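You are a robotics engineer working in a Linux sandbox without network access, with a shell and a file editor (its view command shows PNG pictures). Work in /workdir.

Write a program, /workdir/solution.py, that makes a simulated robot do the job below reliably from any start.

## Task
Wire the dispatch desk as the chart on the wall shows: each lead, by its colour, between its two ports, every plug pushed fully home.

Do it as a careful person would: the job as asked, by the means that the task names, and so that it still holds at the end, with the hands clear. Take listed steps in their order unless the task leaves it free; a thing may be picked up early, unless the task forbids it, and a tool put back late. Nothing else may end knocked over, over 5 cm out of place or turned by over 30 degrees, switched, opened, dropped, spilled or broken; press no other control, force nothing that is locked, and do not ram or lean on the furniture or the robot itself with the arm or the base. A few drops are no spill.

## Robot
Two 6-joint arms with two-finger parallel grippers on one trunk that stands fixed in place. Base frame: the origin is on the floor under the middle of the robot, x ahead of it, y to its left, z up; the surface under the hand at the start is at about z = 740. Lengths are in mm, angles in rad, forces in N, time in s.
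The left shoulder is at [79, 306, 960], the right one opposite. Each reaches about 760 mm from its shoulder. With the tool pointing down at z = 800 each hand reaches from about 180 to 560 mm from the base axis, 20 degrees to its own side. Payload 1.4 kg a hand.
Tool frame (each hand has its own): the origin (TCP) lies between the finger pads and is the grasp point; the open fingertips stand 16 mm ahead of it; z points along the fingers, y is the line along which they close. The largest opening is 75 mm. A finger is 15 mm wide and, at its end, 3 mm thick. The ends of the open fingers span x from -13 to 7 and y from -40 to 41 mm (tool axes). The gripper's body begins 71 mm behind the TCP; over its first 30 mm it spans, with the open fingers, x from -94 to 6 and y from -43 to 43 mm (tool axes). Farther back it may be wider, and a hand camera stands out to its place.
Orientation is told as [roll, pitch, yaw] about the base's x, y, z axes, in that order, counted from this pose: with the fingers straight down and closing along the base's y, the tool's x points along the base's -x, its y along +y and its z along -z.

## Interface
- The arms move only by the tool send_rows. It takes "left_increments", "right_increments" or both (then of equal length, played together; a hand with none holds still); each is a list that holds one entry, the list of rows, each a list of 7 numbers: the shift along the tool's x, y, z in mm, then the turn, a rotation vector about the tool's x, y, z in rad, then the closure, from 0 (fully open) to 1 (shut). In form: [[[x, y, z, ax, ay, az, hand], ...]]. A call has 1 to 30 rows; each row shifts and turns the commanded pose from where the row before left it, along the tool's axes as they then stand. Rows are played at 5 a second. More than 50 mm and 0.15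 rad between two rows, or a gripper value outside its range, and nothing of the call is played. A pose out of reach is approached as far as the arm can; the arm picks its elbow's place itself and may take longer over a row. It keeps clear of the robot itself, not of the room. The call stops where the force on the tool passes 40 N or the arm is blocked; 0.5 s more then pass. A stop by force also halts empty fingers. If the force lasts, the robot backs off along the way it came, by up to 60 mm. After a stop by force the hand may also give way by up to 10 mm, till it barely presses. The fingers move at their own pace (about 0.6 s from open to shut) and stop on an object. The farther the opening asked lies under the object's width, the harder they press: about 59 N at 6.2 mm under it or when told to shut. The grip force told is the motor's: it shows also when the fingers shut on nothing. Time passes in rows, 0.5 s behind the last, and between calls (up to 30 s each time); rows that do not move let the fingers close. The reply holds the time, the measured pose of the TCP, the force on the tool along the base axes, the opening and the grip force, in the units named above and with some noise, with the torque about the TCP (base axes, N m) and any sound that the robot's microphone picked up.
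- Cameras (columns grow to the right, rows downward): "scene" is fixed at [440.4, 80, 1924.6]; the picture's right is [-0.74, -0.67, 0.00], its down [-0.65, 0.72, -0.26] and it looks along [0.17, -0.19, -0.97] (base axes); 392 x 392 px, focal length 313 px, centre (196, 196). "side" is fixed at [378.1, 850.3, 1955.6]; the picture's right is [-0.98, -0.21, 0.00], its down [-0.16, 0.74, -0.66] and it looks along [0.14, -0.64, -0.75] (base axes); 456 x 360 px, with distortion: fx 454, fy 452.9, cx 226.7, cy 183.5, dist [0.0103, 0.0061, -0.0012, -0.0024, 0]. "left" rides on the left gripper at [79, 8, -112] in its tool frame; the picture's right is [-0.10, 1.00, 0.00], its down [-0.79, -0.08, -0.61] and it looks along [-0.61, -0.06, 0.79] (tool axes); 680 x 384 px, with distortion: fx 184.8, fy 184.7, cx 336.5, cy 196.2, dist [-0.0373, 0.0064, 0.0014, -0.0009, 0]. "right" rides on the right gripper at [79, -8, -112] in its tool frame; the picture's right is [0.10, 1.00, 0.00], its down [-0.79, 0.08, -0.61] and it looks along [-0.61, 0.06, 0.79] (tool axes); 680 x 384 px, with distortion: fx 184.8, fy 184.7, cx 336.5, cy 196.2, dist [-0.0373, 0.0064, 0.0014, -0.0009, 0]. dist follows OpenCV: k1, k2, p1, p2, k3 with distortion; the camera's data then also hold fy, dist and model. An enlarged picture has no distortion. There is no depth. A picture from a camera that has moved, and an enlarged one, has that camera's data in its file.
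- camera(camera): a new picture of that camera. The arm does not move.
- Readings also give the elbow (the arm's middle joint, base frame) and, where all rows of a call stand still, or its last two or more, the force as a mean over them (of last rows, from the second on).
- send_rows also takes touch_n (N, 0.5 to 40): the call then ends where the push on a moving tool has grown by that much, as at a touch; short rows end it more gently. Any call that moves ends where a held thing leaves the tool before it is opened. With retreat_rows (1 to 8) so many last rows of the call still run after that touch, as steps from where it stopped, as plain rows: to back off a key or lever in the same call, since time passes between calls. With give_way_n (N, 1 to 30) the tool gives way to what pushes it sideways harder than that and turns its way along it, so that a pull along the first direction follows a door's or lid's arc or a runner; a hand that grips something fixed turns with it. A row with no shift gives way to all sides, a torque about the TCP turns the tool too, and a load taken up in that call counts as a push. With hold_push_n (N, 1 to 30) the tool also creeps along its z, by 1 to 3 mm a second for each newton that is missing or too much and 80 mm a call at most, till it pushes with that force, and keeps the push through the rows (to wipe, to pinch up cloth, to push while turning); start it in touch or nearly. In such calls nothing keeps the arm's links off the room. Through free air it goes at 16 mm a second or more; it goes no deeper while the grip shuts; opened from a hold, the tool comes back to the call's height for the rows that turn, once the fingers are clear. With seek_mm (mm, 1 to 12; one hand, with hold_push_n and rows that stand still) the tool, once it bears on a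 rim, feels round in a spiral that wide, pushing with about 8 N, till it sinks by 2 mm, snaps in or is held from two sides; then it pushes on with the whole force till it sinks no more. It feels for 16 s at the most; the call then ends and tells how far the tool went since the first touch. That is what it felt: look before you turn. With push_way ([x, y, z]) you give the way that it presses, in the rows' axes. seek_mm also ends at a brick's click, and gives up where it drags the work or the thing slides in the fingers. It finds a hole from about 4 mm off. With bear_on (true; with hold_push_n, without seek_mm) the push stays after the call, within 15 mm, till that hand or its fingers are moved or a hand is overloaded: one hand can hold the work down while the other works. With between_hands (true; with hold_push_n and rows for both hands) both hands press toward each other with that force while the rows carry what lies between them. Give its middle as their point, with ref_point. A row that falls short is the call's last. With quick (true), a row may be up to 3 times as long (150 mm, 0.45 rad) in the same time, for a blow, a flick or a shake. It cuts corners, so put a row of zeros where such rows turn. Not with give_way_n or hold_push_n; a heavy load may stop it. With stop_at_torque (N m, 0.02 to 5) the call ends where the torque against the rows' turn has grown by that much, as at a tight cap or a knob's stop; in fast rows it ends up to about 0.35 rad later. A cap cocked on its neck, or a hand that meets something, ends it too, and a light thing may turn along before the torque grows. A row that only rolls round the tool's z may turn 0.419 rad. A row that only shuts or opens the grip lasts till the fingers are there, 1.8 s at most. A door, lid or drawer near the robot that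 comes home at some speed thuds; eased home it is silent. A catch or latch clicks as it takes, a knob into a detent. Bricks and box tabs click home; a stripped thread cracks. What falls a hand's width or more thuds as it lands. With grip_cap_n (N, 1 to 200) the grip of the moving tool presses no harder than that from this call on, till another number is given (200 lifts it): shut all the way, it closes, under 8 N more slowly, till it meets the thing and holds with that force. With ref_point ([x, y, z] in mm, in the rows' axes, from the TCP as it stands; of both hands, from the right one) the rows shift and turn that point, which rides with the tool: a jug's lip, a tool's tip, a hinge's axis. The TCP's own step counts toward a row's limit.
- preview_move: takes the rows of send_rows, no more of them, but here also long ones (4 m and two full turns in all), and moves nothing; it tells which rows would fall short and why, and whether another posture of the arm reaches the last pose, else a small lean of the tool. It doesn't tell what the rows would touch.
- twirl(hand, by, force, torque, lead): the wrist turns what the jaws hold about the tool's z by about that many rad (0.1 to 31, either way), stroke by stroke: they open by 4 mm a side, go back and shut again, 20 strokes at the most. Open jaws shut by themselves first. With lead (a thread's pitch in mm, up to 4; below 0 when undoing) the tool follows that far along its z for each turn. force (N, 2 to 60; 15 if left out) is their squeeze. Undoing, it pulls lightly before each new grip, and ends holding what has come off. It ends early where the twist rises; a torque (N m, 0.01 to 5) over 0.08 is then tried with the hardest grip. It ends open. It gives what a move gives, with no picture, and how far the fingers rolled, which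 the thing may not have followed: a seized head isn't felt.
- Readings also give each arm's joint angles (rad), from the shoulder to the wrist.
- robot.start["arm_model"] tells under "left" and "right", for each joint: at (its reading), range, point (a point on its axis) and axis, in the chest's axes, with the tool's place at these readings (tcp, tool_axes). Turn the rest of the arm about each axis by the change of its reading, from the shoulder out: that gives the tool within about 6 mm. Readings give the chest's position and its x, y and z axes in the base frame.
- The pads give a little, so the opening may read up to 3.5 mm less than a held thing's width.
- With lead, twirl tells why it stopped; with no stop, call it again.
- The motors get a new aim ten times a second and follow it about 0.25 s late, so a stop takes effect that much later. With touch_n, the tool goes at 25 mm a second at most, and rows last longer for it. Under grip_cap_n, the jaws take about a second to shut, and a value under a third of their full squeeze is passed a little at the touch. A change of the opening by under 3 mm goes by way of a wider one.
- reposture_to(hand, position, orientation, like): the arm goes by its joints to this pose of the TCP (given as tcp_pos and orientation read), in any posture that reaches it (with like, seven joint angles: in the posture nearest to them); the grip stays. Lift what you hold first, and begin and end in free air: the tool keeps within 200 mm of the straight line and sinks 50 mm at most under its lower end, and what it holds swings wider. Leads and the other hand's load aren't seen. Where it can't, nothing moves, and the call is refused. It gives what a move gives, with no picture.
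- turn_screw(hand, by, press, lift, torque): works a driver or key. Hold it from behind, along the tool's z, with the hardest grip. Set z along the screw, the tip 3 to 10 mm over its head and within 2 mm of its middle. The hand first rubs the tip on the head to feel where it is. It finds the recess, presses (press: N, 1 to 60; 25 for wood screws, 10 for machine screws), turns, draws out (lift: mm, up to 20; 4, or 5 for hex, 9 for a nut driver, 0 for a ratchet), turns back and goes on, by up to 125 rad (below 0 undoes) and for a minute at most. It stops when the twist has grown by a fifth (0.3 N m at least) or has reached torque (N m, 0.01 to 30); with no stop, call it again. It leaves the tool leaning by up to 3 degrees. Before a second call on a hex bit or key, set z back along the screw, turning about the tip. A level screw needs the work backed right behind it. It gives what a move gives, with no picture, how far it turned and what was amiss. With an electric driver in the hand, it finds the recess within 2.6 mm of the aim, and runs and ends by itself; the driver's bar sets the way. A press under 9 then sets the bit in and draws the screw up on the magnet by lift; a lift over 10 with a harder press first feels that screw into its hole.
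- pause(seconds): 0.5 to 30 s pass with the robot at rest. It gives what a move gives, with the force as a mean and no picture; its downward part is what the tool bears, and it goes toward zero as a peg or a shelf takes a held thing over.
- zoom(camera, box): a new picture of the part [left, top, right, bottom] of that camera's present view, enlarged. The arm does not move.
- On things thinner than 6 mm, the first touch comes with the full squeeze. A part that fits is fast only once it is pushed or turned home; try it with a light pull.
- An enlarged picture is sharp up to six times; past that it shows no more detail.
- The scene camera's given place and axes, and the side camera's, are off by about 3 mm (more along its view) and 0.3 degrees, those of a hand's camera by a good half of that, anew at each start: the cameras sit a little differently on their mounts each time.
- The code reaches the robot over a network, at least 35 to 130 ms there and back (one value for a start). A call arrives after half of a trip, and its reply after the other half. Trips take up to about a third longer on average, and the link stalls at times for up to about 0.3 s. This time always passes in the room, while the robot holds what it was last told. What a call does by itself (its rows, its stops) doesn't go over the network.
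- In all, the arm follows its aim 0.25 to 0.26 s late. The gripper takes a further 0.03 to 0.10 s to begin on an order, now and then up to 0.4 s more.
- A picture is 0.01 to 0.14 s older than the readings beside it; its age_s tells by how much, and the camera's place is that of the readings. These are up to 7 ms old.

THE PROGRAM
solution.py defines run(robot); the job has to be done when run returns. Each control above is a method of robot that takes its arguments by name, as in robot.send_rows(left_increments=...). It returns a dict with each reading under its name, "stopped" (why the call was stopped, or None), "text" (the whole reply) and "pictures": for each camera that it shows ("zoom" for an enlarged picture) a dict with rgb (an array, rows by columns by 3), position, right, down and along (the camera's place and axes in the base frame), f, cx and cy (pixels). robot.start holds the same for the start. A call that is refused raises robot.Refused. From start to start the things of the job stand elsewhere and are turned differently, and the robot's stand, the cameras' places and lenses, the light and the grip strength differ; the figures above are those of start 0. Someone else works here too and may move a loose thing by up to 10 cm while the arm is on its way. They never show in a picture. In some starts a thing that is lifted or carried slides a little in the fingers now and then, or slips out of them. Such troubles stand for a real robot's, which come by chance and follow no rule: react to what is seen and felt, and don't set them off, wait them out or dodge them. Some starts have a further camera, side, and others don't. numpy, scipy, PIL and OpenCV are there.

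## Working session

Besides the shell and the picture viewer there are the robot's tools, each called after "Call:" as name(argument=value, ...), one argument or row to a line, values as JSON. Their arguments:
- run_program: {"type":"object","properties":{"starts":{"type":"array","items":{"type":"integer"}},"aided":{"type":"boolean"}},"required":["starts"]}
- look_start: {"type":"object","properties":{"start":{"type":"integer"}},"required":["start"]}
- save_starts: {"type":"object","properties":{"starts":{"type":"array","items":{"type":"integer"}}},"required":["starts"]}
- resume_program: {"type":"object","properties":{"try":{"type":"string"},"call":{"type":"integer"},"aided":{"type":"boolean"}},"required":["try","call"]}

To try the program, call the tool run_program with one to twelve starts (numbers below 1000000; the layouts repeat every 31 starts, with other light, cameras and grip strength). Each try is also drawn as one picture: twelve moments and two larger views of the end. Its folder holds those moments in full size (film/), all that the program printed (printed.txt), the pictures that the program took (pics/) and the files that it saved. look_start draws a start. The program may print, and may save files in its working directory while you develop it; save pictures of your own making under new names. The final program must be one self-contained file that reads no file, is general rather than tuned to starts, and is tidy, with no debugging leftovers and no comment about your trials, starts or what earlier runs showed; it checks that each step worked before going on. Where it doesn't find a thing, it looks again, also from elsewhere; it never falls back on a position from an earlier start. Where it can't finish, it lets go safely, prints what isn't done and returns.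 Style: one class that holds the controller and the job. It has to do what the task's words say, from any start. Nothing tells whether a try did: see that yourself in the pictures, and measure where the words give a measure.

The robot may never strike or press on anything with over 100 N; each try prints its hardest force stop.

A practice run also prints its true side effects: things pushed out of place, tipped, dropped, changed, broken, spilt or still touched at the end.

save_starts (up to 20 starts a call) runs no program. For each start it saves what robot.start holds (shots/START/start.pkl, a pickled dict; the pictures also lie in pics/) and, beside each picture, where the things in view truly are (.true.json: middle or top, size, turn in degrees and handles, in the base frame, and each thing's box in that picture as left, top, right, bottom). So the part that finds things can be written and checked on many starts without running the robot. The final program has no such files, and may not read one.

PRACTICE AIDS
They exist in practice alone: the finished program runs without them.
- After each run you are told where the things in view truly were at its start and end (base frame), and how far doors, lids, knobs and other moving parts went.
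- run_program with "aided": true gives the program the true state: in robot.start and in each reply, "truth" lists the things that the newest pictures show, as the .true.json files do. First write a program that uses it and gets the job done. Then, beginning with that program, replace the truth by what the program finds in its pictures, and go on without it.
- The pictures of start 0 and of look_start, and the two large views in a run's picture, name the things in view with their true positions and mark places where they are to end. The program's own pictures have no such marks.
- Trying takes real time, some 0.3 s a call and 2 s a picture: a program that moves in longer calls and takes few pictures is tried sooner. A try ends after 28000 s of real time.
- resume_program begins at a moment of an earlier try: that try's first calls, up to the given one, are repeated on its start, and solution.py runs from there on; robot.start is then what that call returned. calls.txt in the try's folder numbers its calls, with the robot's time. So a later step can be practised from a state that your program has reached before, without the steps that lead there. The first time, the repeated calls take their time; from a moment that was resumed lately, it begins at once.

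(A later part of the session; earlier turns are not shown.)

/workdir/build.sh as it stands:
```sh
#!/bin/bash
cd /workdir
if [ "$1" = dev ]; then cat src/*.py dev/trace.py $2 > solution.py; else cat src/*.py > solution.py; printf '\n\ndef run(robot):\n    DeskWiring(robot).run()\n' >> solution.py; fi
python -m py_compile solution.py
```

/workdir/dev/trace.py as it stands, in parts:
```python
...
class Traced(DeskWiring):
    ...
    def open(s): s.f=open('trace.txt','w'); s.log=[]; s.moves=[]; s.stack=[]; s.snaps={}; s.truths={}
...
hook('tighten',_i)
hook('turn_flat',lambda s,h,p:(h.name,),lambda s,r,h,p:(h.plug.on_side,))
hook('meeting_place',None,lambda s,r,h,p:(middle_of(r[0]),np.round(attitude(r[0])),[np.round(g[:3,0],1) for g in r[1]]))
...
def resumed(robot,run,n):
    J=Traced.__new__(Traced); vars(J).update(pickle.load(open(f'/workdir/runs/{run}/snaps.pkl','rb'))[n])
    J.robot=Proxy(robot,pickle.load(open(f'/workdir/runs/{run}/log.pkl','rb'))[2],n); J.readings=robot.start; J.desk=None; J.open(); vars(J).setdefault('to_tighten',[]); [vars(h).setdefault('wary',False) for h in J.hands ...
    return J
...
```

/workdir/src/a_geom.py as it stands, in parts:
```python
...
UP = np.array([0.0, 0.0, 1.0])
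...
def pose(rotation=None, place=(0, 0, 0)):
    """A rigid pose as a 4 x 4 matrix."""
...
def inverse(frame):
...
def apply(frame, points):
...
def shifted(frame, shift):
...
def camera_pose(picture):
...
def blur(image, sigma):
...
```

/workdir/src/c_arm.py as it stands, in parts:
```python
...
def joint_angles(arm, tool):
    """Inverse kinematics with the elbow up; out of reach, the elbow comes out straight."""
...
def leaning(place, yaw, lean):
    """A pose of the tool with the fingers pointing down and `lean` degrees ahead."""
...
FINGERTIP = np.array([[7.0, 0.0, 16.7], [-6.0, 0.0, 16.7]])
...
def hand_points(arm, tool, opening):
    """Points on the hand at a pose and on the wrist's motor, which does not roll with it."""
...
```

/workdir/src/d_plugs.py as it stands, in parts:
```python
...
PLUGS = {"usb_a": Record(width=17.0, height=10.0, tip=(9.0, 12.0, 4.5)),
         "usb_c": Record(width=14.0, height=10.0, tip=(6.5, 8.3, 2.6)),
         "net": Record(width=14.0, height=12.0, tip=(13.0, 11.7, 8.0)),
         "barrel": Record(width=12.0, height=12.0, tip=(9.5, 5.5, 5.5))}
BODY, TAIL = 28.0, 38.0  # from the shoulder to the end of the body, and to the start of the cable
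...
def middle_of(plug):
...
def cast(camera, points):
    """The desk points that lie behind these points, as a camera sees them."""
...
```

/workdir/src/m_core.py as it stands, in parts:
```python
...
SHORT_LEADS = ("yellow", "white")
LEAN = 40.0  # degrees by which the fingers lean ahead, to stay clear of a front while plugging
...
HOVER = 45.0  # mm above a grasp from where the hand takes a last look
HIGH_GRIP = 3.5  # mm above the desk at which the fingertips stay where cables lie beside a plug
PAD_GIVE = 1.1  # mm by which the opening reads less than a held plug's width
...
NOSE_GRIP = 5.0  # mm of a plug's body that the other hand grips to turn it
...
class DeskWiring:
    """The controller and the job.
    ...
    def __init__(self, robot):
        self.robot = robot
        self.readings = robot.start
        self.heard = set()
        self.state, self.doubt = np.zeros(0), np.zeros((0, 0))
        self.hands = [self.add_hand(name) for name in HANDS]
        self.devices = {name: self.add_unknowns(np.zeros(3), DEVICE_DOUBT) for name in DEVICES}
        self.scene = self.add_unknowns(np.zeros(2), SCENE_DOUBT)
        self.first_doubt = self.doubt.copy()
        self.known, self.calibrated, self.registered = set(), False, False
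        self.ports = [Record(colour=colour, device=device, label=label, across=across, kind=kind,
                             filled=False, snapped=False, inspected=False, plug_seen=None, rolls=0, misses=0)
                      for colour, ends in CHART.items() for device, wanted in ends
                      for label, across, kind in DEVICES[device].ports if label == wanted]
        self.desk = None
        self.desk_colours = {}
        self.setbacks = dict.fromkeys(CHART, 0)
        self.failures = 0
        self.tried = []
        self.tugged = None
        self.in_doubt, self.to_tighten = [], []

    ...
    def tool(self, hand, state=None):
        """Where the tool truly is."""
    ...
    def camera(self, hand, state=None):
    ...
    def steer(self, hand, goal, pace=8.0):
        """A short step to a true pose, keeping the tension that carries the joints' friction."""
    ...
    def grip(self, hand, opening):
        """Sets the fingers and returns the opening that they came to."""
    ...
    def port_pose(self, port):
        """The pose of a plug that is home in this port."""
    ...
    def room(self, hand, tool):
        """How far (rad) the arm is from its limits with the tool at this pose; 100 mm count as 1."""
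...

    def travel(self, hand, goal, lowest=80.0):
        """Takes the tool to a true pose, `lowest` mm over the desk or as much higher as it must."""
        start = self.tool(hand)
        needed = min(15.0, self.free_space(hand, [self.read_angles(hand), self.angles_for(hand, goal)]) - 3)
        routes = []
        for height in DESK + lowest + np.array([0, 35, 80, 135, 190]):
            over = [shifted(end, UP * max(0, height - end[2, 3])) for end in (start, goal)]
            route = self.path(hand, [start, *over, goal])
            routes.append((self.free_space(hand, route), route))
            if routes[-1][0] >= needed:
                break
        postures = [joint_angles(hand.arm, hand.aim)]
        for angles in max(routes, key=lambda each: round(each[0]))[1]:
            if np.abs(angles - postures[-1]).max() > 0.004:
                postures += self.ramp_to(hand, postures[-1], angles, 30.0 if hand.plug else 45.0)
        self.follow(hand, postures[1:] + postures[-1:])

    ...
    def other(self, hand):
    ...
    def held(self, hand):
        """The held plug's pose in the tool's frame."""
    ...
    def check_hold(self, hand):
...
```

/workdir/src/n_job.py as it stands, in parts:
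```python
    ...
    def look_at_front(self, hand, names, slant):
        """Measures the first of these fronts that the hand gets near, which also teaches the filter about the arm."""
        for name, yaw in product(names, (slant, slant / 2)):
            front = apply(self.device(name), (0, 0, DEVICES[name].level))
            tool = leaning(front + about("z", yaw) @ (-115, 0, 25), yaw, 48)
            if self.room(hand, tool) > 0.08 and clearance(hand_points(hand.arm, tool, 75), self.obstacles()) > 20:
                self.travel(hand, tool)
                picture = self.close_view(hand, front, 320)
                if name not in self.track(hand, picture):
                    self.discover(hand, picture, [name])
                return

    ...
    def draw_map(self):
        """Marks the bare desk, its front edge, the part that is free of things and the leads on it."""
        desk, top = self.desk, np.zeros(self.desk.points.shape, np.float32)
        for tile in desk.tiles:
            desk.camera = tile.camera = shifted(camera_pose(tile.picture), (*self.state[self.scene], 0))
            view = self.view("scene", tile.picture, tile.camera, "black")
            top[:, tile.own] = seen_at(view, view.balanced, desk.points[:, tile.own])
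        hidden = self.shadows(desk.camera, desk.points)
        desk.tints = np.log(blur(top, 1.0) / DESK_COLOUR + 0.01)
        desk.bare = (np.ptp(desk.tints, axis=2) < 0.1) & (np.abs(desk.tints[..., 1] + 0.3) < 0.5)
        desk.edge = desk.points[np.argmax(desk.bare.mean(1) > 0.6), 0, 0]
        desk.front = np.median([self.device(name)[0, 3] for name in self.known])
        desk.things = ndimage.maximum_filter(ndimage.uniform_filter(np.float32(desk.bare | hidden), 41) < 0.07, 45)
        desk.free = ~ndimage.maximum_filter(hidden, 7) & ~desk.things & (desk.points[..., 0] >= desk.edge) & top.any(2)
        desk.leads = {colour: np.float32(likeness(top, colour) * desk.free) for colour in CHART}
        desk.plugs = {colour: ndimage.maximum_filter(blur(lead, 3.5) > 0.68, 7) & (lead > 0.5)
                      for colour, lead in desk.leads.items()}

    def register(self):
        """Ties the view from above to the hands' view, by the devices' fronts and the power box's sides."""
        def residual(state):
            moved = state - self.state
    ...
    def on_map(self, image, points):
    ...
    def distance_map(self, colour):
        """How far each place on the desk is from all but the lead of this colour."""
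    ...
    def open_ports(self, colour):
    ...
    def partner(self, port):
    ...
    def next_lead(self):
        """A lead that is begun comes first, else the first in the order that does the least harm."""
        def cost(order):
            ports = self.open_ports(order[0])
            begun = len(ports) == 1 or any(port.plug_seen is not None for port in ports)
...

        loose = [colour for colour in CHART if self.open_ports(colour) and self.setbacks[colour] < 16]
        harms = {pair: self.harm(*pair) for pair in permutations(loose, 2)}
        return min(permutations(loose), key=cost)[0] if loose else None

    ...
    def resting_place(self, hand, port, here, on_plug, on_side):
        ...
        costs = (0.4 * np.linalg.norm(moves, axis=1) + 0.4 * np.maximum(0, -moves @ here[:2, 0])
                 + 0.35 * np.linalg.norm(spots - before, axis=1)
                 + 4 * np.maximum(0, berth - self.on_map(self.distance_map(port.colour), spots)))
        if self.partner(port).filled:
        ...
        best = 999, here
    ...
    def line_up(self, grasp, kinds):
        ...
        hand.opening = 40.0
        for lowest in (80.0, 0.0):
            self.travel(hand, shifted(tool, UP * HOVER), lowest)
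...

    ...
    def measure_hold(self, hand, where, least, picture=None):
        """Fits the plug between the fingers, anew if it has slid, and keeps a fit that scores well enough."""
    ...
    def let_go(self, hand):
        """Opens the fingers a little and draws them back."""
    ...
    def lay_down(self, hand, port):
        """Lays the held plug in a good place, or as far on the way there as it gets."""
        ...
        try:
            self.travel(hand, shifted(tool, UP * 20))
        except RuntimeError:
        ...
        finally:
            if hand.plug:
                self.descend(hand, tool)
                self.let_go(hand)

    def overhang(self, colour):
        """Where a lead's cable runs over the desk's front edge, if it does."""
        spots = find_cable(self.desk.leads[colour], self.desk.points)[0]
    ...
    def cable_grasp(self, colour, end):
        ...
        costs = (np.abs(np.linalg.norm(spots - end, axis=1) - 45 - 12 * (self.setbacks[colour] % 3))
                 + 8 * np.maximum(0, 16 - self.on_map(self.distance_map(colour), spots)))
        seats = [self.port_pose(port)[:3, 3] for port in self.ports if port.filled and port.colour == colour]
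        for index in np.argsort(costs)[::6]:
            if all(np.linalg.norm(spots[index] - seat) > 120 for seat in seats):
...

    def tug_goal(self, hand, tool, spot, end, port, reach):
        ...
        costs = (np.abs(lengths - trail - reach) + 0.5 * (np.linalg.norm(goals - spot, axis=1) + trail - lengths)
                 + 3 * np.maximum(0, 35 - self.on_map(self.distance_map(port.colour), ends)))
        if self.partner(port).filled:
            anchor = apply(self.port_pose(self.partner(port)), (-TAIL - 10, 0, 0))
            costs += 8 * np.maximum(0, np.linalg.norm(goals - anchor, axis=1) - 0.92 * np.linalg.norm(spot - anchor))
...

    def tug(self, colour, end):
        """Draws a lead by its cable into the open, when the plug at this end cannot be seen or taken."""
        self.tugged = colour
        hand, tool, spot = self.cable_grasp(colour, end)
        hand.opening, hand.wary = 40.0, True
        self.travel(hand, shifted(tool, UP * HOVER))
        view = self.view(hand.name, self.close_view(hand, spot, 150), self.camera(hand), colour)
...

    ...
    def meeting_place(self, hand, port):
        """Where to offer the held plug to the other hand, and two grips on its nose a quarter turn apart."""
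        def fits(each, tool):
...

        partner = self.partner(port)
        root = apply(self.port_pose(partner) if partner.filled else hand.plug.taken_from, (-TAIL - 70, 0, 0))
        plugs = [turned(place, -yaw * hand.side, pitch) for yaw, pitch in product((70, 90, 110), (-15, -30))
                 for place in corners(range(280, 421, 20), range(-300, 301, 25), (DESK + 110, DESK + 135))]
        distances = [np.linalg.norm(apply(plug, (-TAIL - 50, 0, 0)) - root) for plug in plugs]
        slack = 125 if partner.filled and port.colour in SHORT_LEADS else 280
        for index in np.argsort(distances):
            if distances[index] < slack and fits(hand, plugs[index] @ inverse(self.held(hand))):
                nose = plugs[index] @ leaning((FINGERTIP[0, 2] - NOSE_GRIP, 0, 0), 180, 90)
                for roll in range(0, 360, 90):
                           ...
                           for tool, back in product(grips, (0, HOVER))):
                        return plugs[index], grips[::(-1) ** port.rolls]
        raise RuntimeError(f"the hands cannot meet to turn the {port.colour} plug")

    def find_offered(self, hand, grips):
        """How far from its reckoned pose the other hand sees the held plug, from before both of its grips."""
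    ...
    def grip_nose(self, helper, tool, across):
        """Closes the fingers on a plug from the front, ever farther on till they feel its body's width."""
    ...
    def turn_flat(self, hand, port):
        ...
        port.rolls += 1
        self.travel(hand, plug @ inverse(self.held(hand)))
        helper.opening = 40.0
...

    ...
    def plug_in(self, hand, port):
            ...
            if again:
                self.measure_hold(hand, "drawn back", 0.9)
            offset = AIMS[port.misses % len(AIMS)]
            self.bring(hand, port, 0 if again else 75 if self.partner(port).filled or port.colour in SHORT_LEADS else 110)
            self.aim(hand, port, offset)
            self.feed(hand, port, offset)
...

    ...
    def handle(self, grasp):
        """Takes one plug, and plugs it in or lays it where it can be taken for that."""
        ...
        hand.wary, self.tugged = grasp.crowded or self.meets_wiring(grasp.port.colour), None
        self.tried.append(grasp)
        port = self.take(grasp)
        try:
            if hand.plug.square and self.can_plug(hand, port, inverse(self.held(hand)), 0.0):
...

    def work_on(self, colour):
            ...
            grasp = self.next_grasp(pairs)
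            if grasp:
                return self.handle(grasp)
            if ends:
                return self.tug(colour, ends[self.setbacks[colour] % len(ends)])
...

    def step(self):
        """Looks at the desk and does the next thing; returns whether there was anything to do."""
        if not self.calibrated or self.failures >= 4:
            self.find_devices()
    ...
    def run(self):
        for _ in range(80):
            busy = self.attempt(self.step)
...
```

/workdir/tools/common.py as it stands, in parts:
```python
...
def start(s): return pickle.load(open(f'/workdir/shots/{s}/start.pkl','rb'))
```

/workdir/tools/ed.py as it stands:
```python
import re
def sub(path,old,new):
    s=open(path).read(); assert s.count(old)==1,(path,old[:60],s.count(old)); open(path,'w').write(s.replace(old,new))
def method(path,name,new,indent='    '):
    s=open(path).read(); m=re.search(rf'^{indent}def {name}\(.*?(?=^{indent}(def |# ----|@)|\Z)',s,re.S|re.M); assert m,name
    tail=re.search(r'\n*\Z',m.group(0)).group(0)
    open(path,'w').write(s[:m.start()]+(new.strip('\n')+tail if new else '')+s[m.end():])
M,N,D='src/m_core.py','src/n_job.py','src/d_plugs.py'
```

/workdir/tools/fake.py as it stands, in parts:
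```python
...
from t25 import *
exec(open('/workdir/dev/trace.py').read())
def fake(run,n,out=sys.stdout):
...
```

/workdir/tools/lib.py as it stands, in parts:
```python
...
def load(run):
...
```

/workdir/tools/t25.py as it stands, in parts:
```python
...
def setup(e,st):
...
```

```bash
cd /workdir && cat > /tmp/e6.py <<'EOF'
exec(open('tools/ed.py').read())
# heights
sub(M,"def travel(self, hand, goal, lowest=80.0):","def travel(self, hand, goal, lowest=OVER_WIRING):")
sub(M,"HIGH_GRIP = 3.5 ","OVER_WIRING = 120.0  # mm above the desk at which open fingers catch no lead that is plugged in\nHIGH_GRIP = 3.5 ")
sub(N,"for lowest in (80.0, 0.0):","for lowest in (OVER_WIRING, 0.0):")
sub(N,"self.travel(hand, shifted(tool, UP * 20))","self.travel(hand, shifted(tool, UP * 20), 80.0)")
sub(N,"self.travel(hand, plug @ inverse(self.held(hand)))","self.travel(hand, plug @ inverse(self.held(hand)), 80.0)")
sub(N,'''        for name, yaw in product(names, (slant, slant / 2)):
''','''        rise = 70 if any(port.filled for port in self.ports) else 25
        for name, yaw in product(names, (slant, slant / 2)):
''')
sub(N,"@ (-115, 0, 25), yaw, 48)","@ (-115, 0, rise), yaw, 48)")
sub(N,"self.failures >= 4","self.failures >= 5")
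# parking
method(M,'park','''
    def parking_place(self, hand):
        """That of two poses aside in which the hand hides less of the leads from the scene camera."""
        def hiding(tool):
            spots = cast(camera_pose(self.robot.start["pictures"]["scene"]), hand_points(hand.arm, tool, 75))
            return (np.abs(spots[:, :2] - (360, 0)) < (160, 380)).all(1).sum()

        return min(leaning((235, 470 * hand.side, 1000), 40 * hand.side, 0),
                   leaning((400, 480 * hand.side, 1220), 30 * hand.side, 60), key=hiding)

    def park(self, *hands):
        """Takes some hands, or both, out of the view from above."""
        for hand in hands or self.hands:
            if not hand.parked:
                self.travel(hand, self.parking_place(hand))
                hand.parked = True
''')
# a hold that has tipped is given up after a miss
sub(N,'''                self.measure_hold(hand, "drawn back", 0.9)
''','''                self.measure_hold(hand, "drawn back", 0.9)
                if self.held(hand)[2, 0] < np.sin(np.radians(LEAN - 7)):
                    raise RuntimeError(f"the {port.colour} plug has tipped in the fingers")
''')
# loops
sub(N,'''                      for colour, lead in desk.leads.items()}

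''','''                      for colour, lead in desk.leads.items()}
        wired = sum(lead * (not self.open_ports(colour)) for colour, lead in desk.leads.items())
        desk.in_loop = np.maximum.accumulate(blur(wired, 1.5) > 0.5)

''')
sub(N,'"""Marks the bare desk, its front edge, the part that is free of things and the leads on it."""','"""Marks the bare desk, its front edge, the part that is free of things, the leads and the wired loops."""')
sub(N,'''                 + 0.35 * np.linalg.norm(spots - before, axis=1)
''','''                 + 0.35 * np.linalg.norm(spots - before, axis=1) + 30 * self.on_map(self.desk.in_loop, spots)
''')
sub(N,'''                 + 8 * np.maximum(0, 16 - self.on_map(self.distance_map(colour), spots)))
''','''                 + 8 * np.maximum(0, 16 - self.on_map(self.distance_map(colour), spots))
                 + 70 * self.on_map(self.desk.in_loop, spots))
''')
sub(N,'''                 + 3 * np.maximum(0, 35 - self.on_map(self.distance_map(port.colour), ends)))
''','''                 + 3 * np.maximum(0, 35 - self.on_map(self.distance_map(port.colour), ends))
                 + 40 * self.on_map(self.desk.in_loop, ends))
''')
# tug after two fumbles
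sub(M,"rolls=0, misses=0)","rolls=0, misses=0, fumbles=0)")
sub(N,'''            if grasp:
                return self.handle(grasp)
''','''            if grasp:
                return self.handle(grasp) if grasp.port.fumbles < 2 else self.tug(colour, middle_of(grasp.plug))
''')
sub(N,'''        self.tried.append(grasp)
''','''        self.tried.append(grasp)
        grasp.port.fumbles += 1
''')
sub(N,'''            if hand.plug:
                self.lay_down(hand, port)

    def work_on''','''            if hand.plug:
                self.lay_down(hand, port)
        grasp.port.fumbles = 0

    def work_on''')
sub(N,'''        self.tugged = colour
''','''        self.tugged = colour
        for port in self.open_ports(colour):
            port.plug_seen, port.fumbles = None, 0
''')
sub(N,'''        self.let_go(hand)
        for port in self.open_ports(colour):
            port.plug_seen = None
''','''        self.let_go(hand)
''')
sub(N,"self.setbacks[colour] < 16","self.setbacks[colour] < 30")
sub(N,"for _ in range(80):","for _ in range(110):")
# handover
sub(N,'''        root = apply(self.port_pose(partner) if partner.filled else hand.plug.taken_from, (-TAIL - 70, 0, 0))
''','''        tied = partner.filled and port.colour in SHORT_LEADS
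        root = apply(self.port_pose(partner) if tied else hand.plug.taken_from, (-TAIL - 70, 0, 0))
''')
sub(N,'''        distances = [np.linalg.norm(apply(plug, (-TAIL - 50, 0, 0)) - root) for plug in plugs]
        slack = 125 if partner.filled and port.colour in SHORT_LEADS else 280
        for index in np.argsort(distances):
            if distances[index] < slack and fits(hand, plugs[index] @ inverse(self.held(hand))):
                nose = plugs[index] @ leaning''','''        for plug in sorted(plugs, key=lambda each: np.linalg.norm(apply(each, (-TAIL - 50, 0, 0)) - root)):
            if fits(hand, plug @ inverse(self.held(hand))):
                nose = plug @ leaning''')
sub(N,"return plugs[index], grips[","return plug, grips[")
method(N,'turn_flat','''
    def hand_back(self, hand, rolled):
        """The other hand rolls the plug between the opened fingers, which grip it again clear of that hand."""
        for back in (0, 4, 8):
            self.grip(hand, 32.0)
            for pace in (20.0, 8.0, 8.0):
                self.steer(self.other(hand), rolled @ pose(None, (0, 0, -back)), pace)
            width = self.grip(hand, 0.0) + PAD_GIVE
            if width < PLUGS[hand.plug.kind].width + 1.5:
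                break
        return width

    def turn_flat(self, hand, port):
        """The other hand takes the held plug by its nose, gives it a quarter turn and hands it back."""
        helper, size = self.other(hand), PLUGS[port.kind]
        plug, (first, last) = self.meeting_place(hand, port)
        port.rolls += 1
        self.travel(hand, plug @ inverse(self.held(hand)), 80.0)
        helper.opening = 40.0
        try:
            shift = self.find_offered(hand, (last, first)) - plug[:3, 3]
            self.grip_nose(helper, shifted(first, shift), size.width if abs(first[2, 1]) > 0.5 else size.height)
            depth = -apply(inverse(self.tool(hand) @ self.held(hand)) @ self.tool(helper), FINGERTIP[0])[0]
            drawn = pose(None, (0, 0, -0.7 * max(0, depth - NOSE_GRIP)))
            width = self.hand_back(hand, self.tool(helper) @ inverse(first) @ last @ drawn)
        finally:
            self.let_go(helper)
            self.park(helper)
        self.check_hold(hand)
        hand.plug.on_side = width < (size.width + size.height) / 2
''')
sub('dev/trace.py',"vars(J).setdefault('to_tighten',[]);","vars(J).setdefault('to_tighten',[]); [vars(p).setdefault('fumbles',0) for p in J.ports];")
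EOF
python /tmp/e6.py; cat > tools/t79.py <<'EOF'
from t25 import *
np.set_printoptions(precision=2,suppress=True)
log,moves,st=load('023_start2017'); J,_=setup(log[-1],st)
for h in J.hands: T=J.parking_place(h); print(T[:3,3],J.room(h,T),joint_angles(h.arm,T))
n=0
for f in glob.glob('shots/*/start.pkl'):
    s=pickle.load(open(f,'rb'))
    class R: start=s
    J=DeskWiring(R()); z=[J.parking_place(h)[2,3] for h in J.hands]
    if max(z)>1000: print(f,z,s['pictures']['scene']['position'])
EOF
python tools/t79.py; python tools/maps.py 028_start18006 290 1100; cat tools/t68.py tools/fake.py
```

```text
[ 235.  470. 1000.] 0.18513917815530911 [ 0.76  0.06  1.44  1.64 -0.    0.06]
[ 400. -480. 1220.] 0.34178203813607944 [-0.47 -0.08  0.99  1.19  0.05  0.03]
from fake import *
from fake import _h
import io
for a in sys.argv[1:]:
    run,n=a.split(':'); o=io.StringIO(); J,e=fake(run,int(n)-2,o); c=J.next_lead(); t=time.time()
    pairs=J.assign(c,DeskWiring.search_from_above(J,c)); g=J.next_grasp(pairs)
    print(a,c,g and _h(J,g)[1:] ,round(time.time()-t,1)); print(*[l for l in o.getvalue().split('\n') if 'resting' in l],sep='\n')
# dry run of survey + planning on logged scene pictures: fake.py run n
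from t25 import *
exec(open('/workdir/dev/trace.py').read())
def fake(run,n,out=sys.stdout):
    log,moves,st=load(run); es=[e for e in log if n<=e['n']<n+3]; it=iter(es)
    class R:
        start=st; Refused=Exception
        def zoom(s,camera,box): return {'text':'','pictures':{'zoom':pic(next(it))}}
    os.chdir('/tmp'); J=Traced(R()); os.chdir('/workdir'); J.f=out; e=es[0]
    J.state[:len(e['state'])]=e['state']; J.registered=len(J.state)==len(e['state']); J.readings=e['readings']; J.known=set(DEVICES); J.sought=set()
    for p,f in zip(J.ports,e['filled']): p.filled=f
    for h in J.hands: h.parked=True
    J.survey(); return J,e
def mapview(J):
    d=J.desk; top=np.zeros(d.points.shape,np.float32)
    for t in d.tiles: v=J.view('scene',t.picture,t.camera,'black'); top[:,t.own]=seen_at(v,v.balanced,d.points[:,t.own])
    im=np.uint8(np.clip(top*200,0,255)); im[d.free^ndimage.binary_erosion(d.free)]=(255,0,255)
    im[d.leads['white']>0.5]=(0,255,255); return im
if __name__=='__main__':
    ims=[]
    for a in sys.argv[1:]:
        run,n=a.split(':'); J,e=fake(run,int(n)); print('next',J.next_lead(),[J.shows_plug(p) for p in J.ports if p.filled]); ims.append(label(mapview(J),a))
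        for c in CHART:
            if J.open_ports(c):
                pairs=J.assign(c,DeskWiring.search_from_above(J,c)); t=time.time(); g=DeskWiring.next_grasp(J,pairs)
                print(c,brief([p[1] for p in pairs]),g and _h(J,g)[1:4],round(time.time()-t,1))
    sheet(ims,2,'view/a.png',0.65)
```

View /workdir/view/a.png

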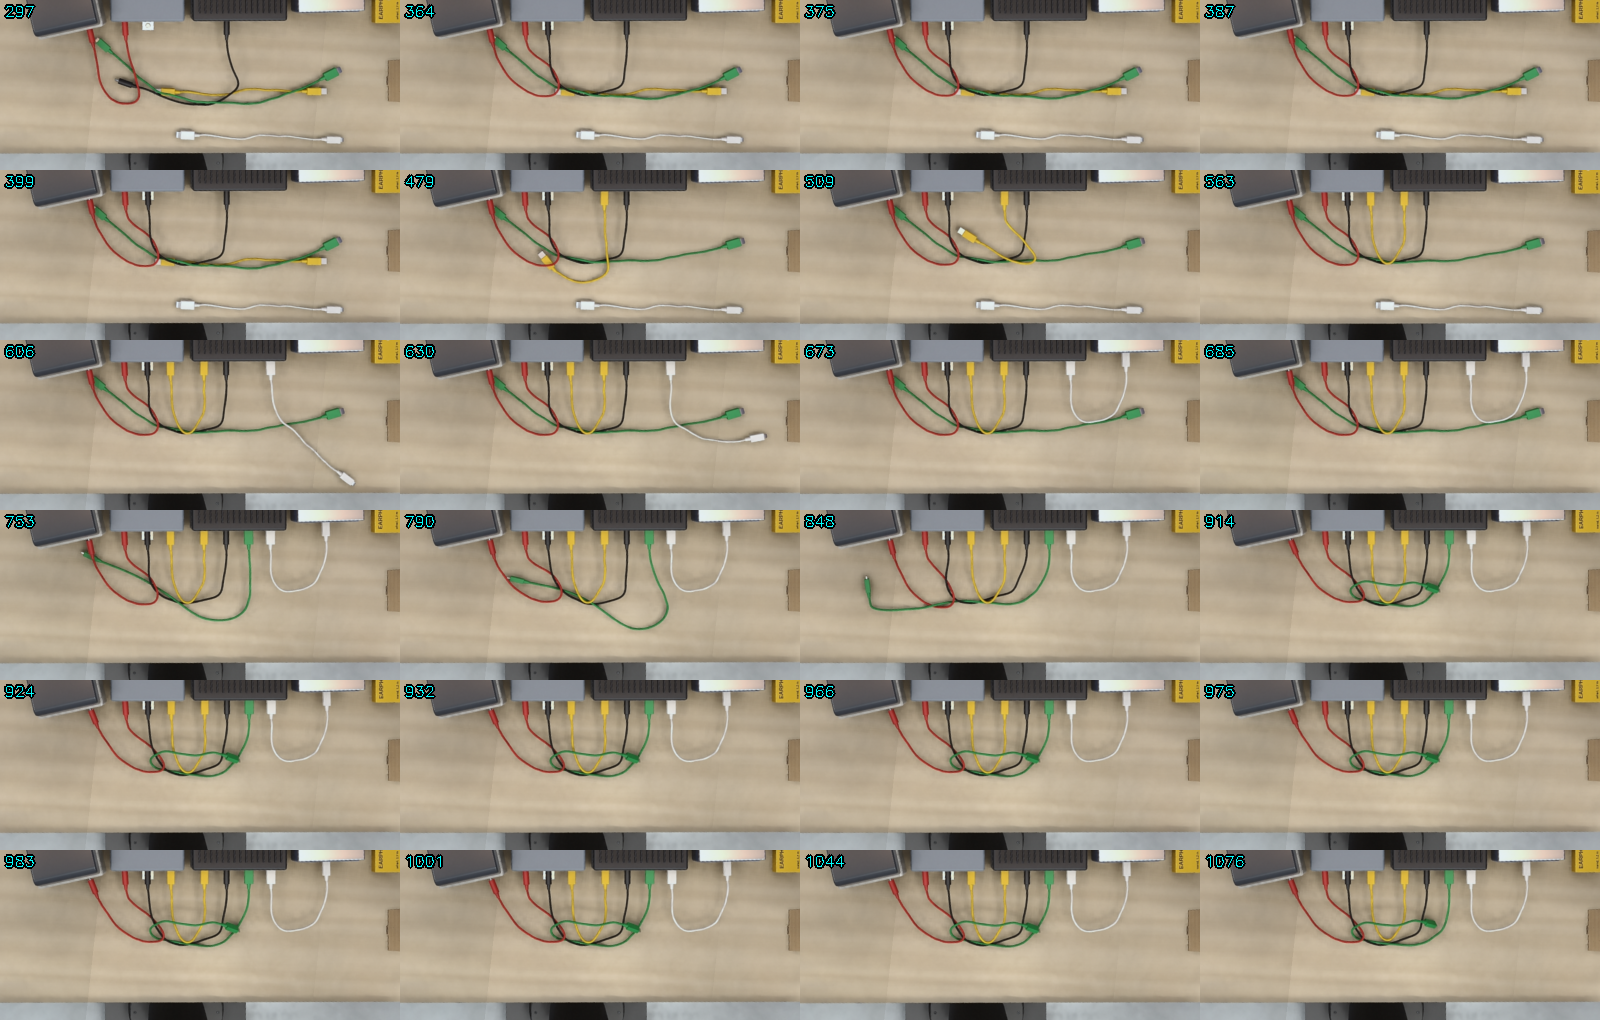

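```bash
cd /workdir && ./build.sh dev && wc -l src/*
```

```text
   130 src/a_geom.py
   209 src/b_faces.py
   119 src/c_arm.py
   369 src/d_plugs.py
   390 src/m_core.py
   949 src/n_job.py
  2166 total
```

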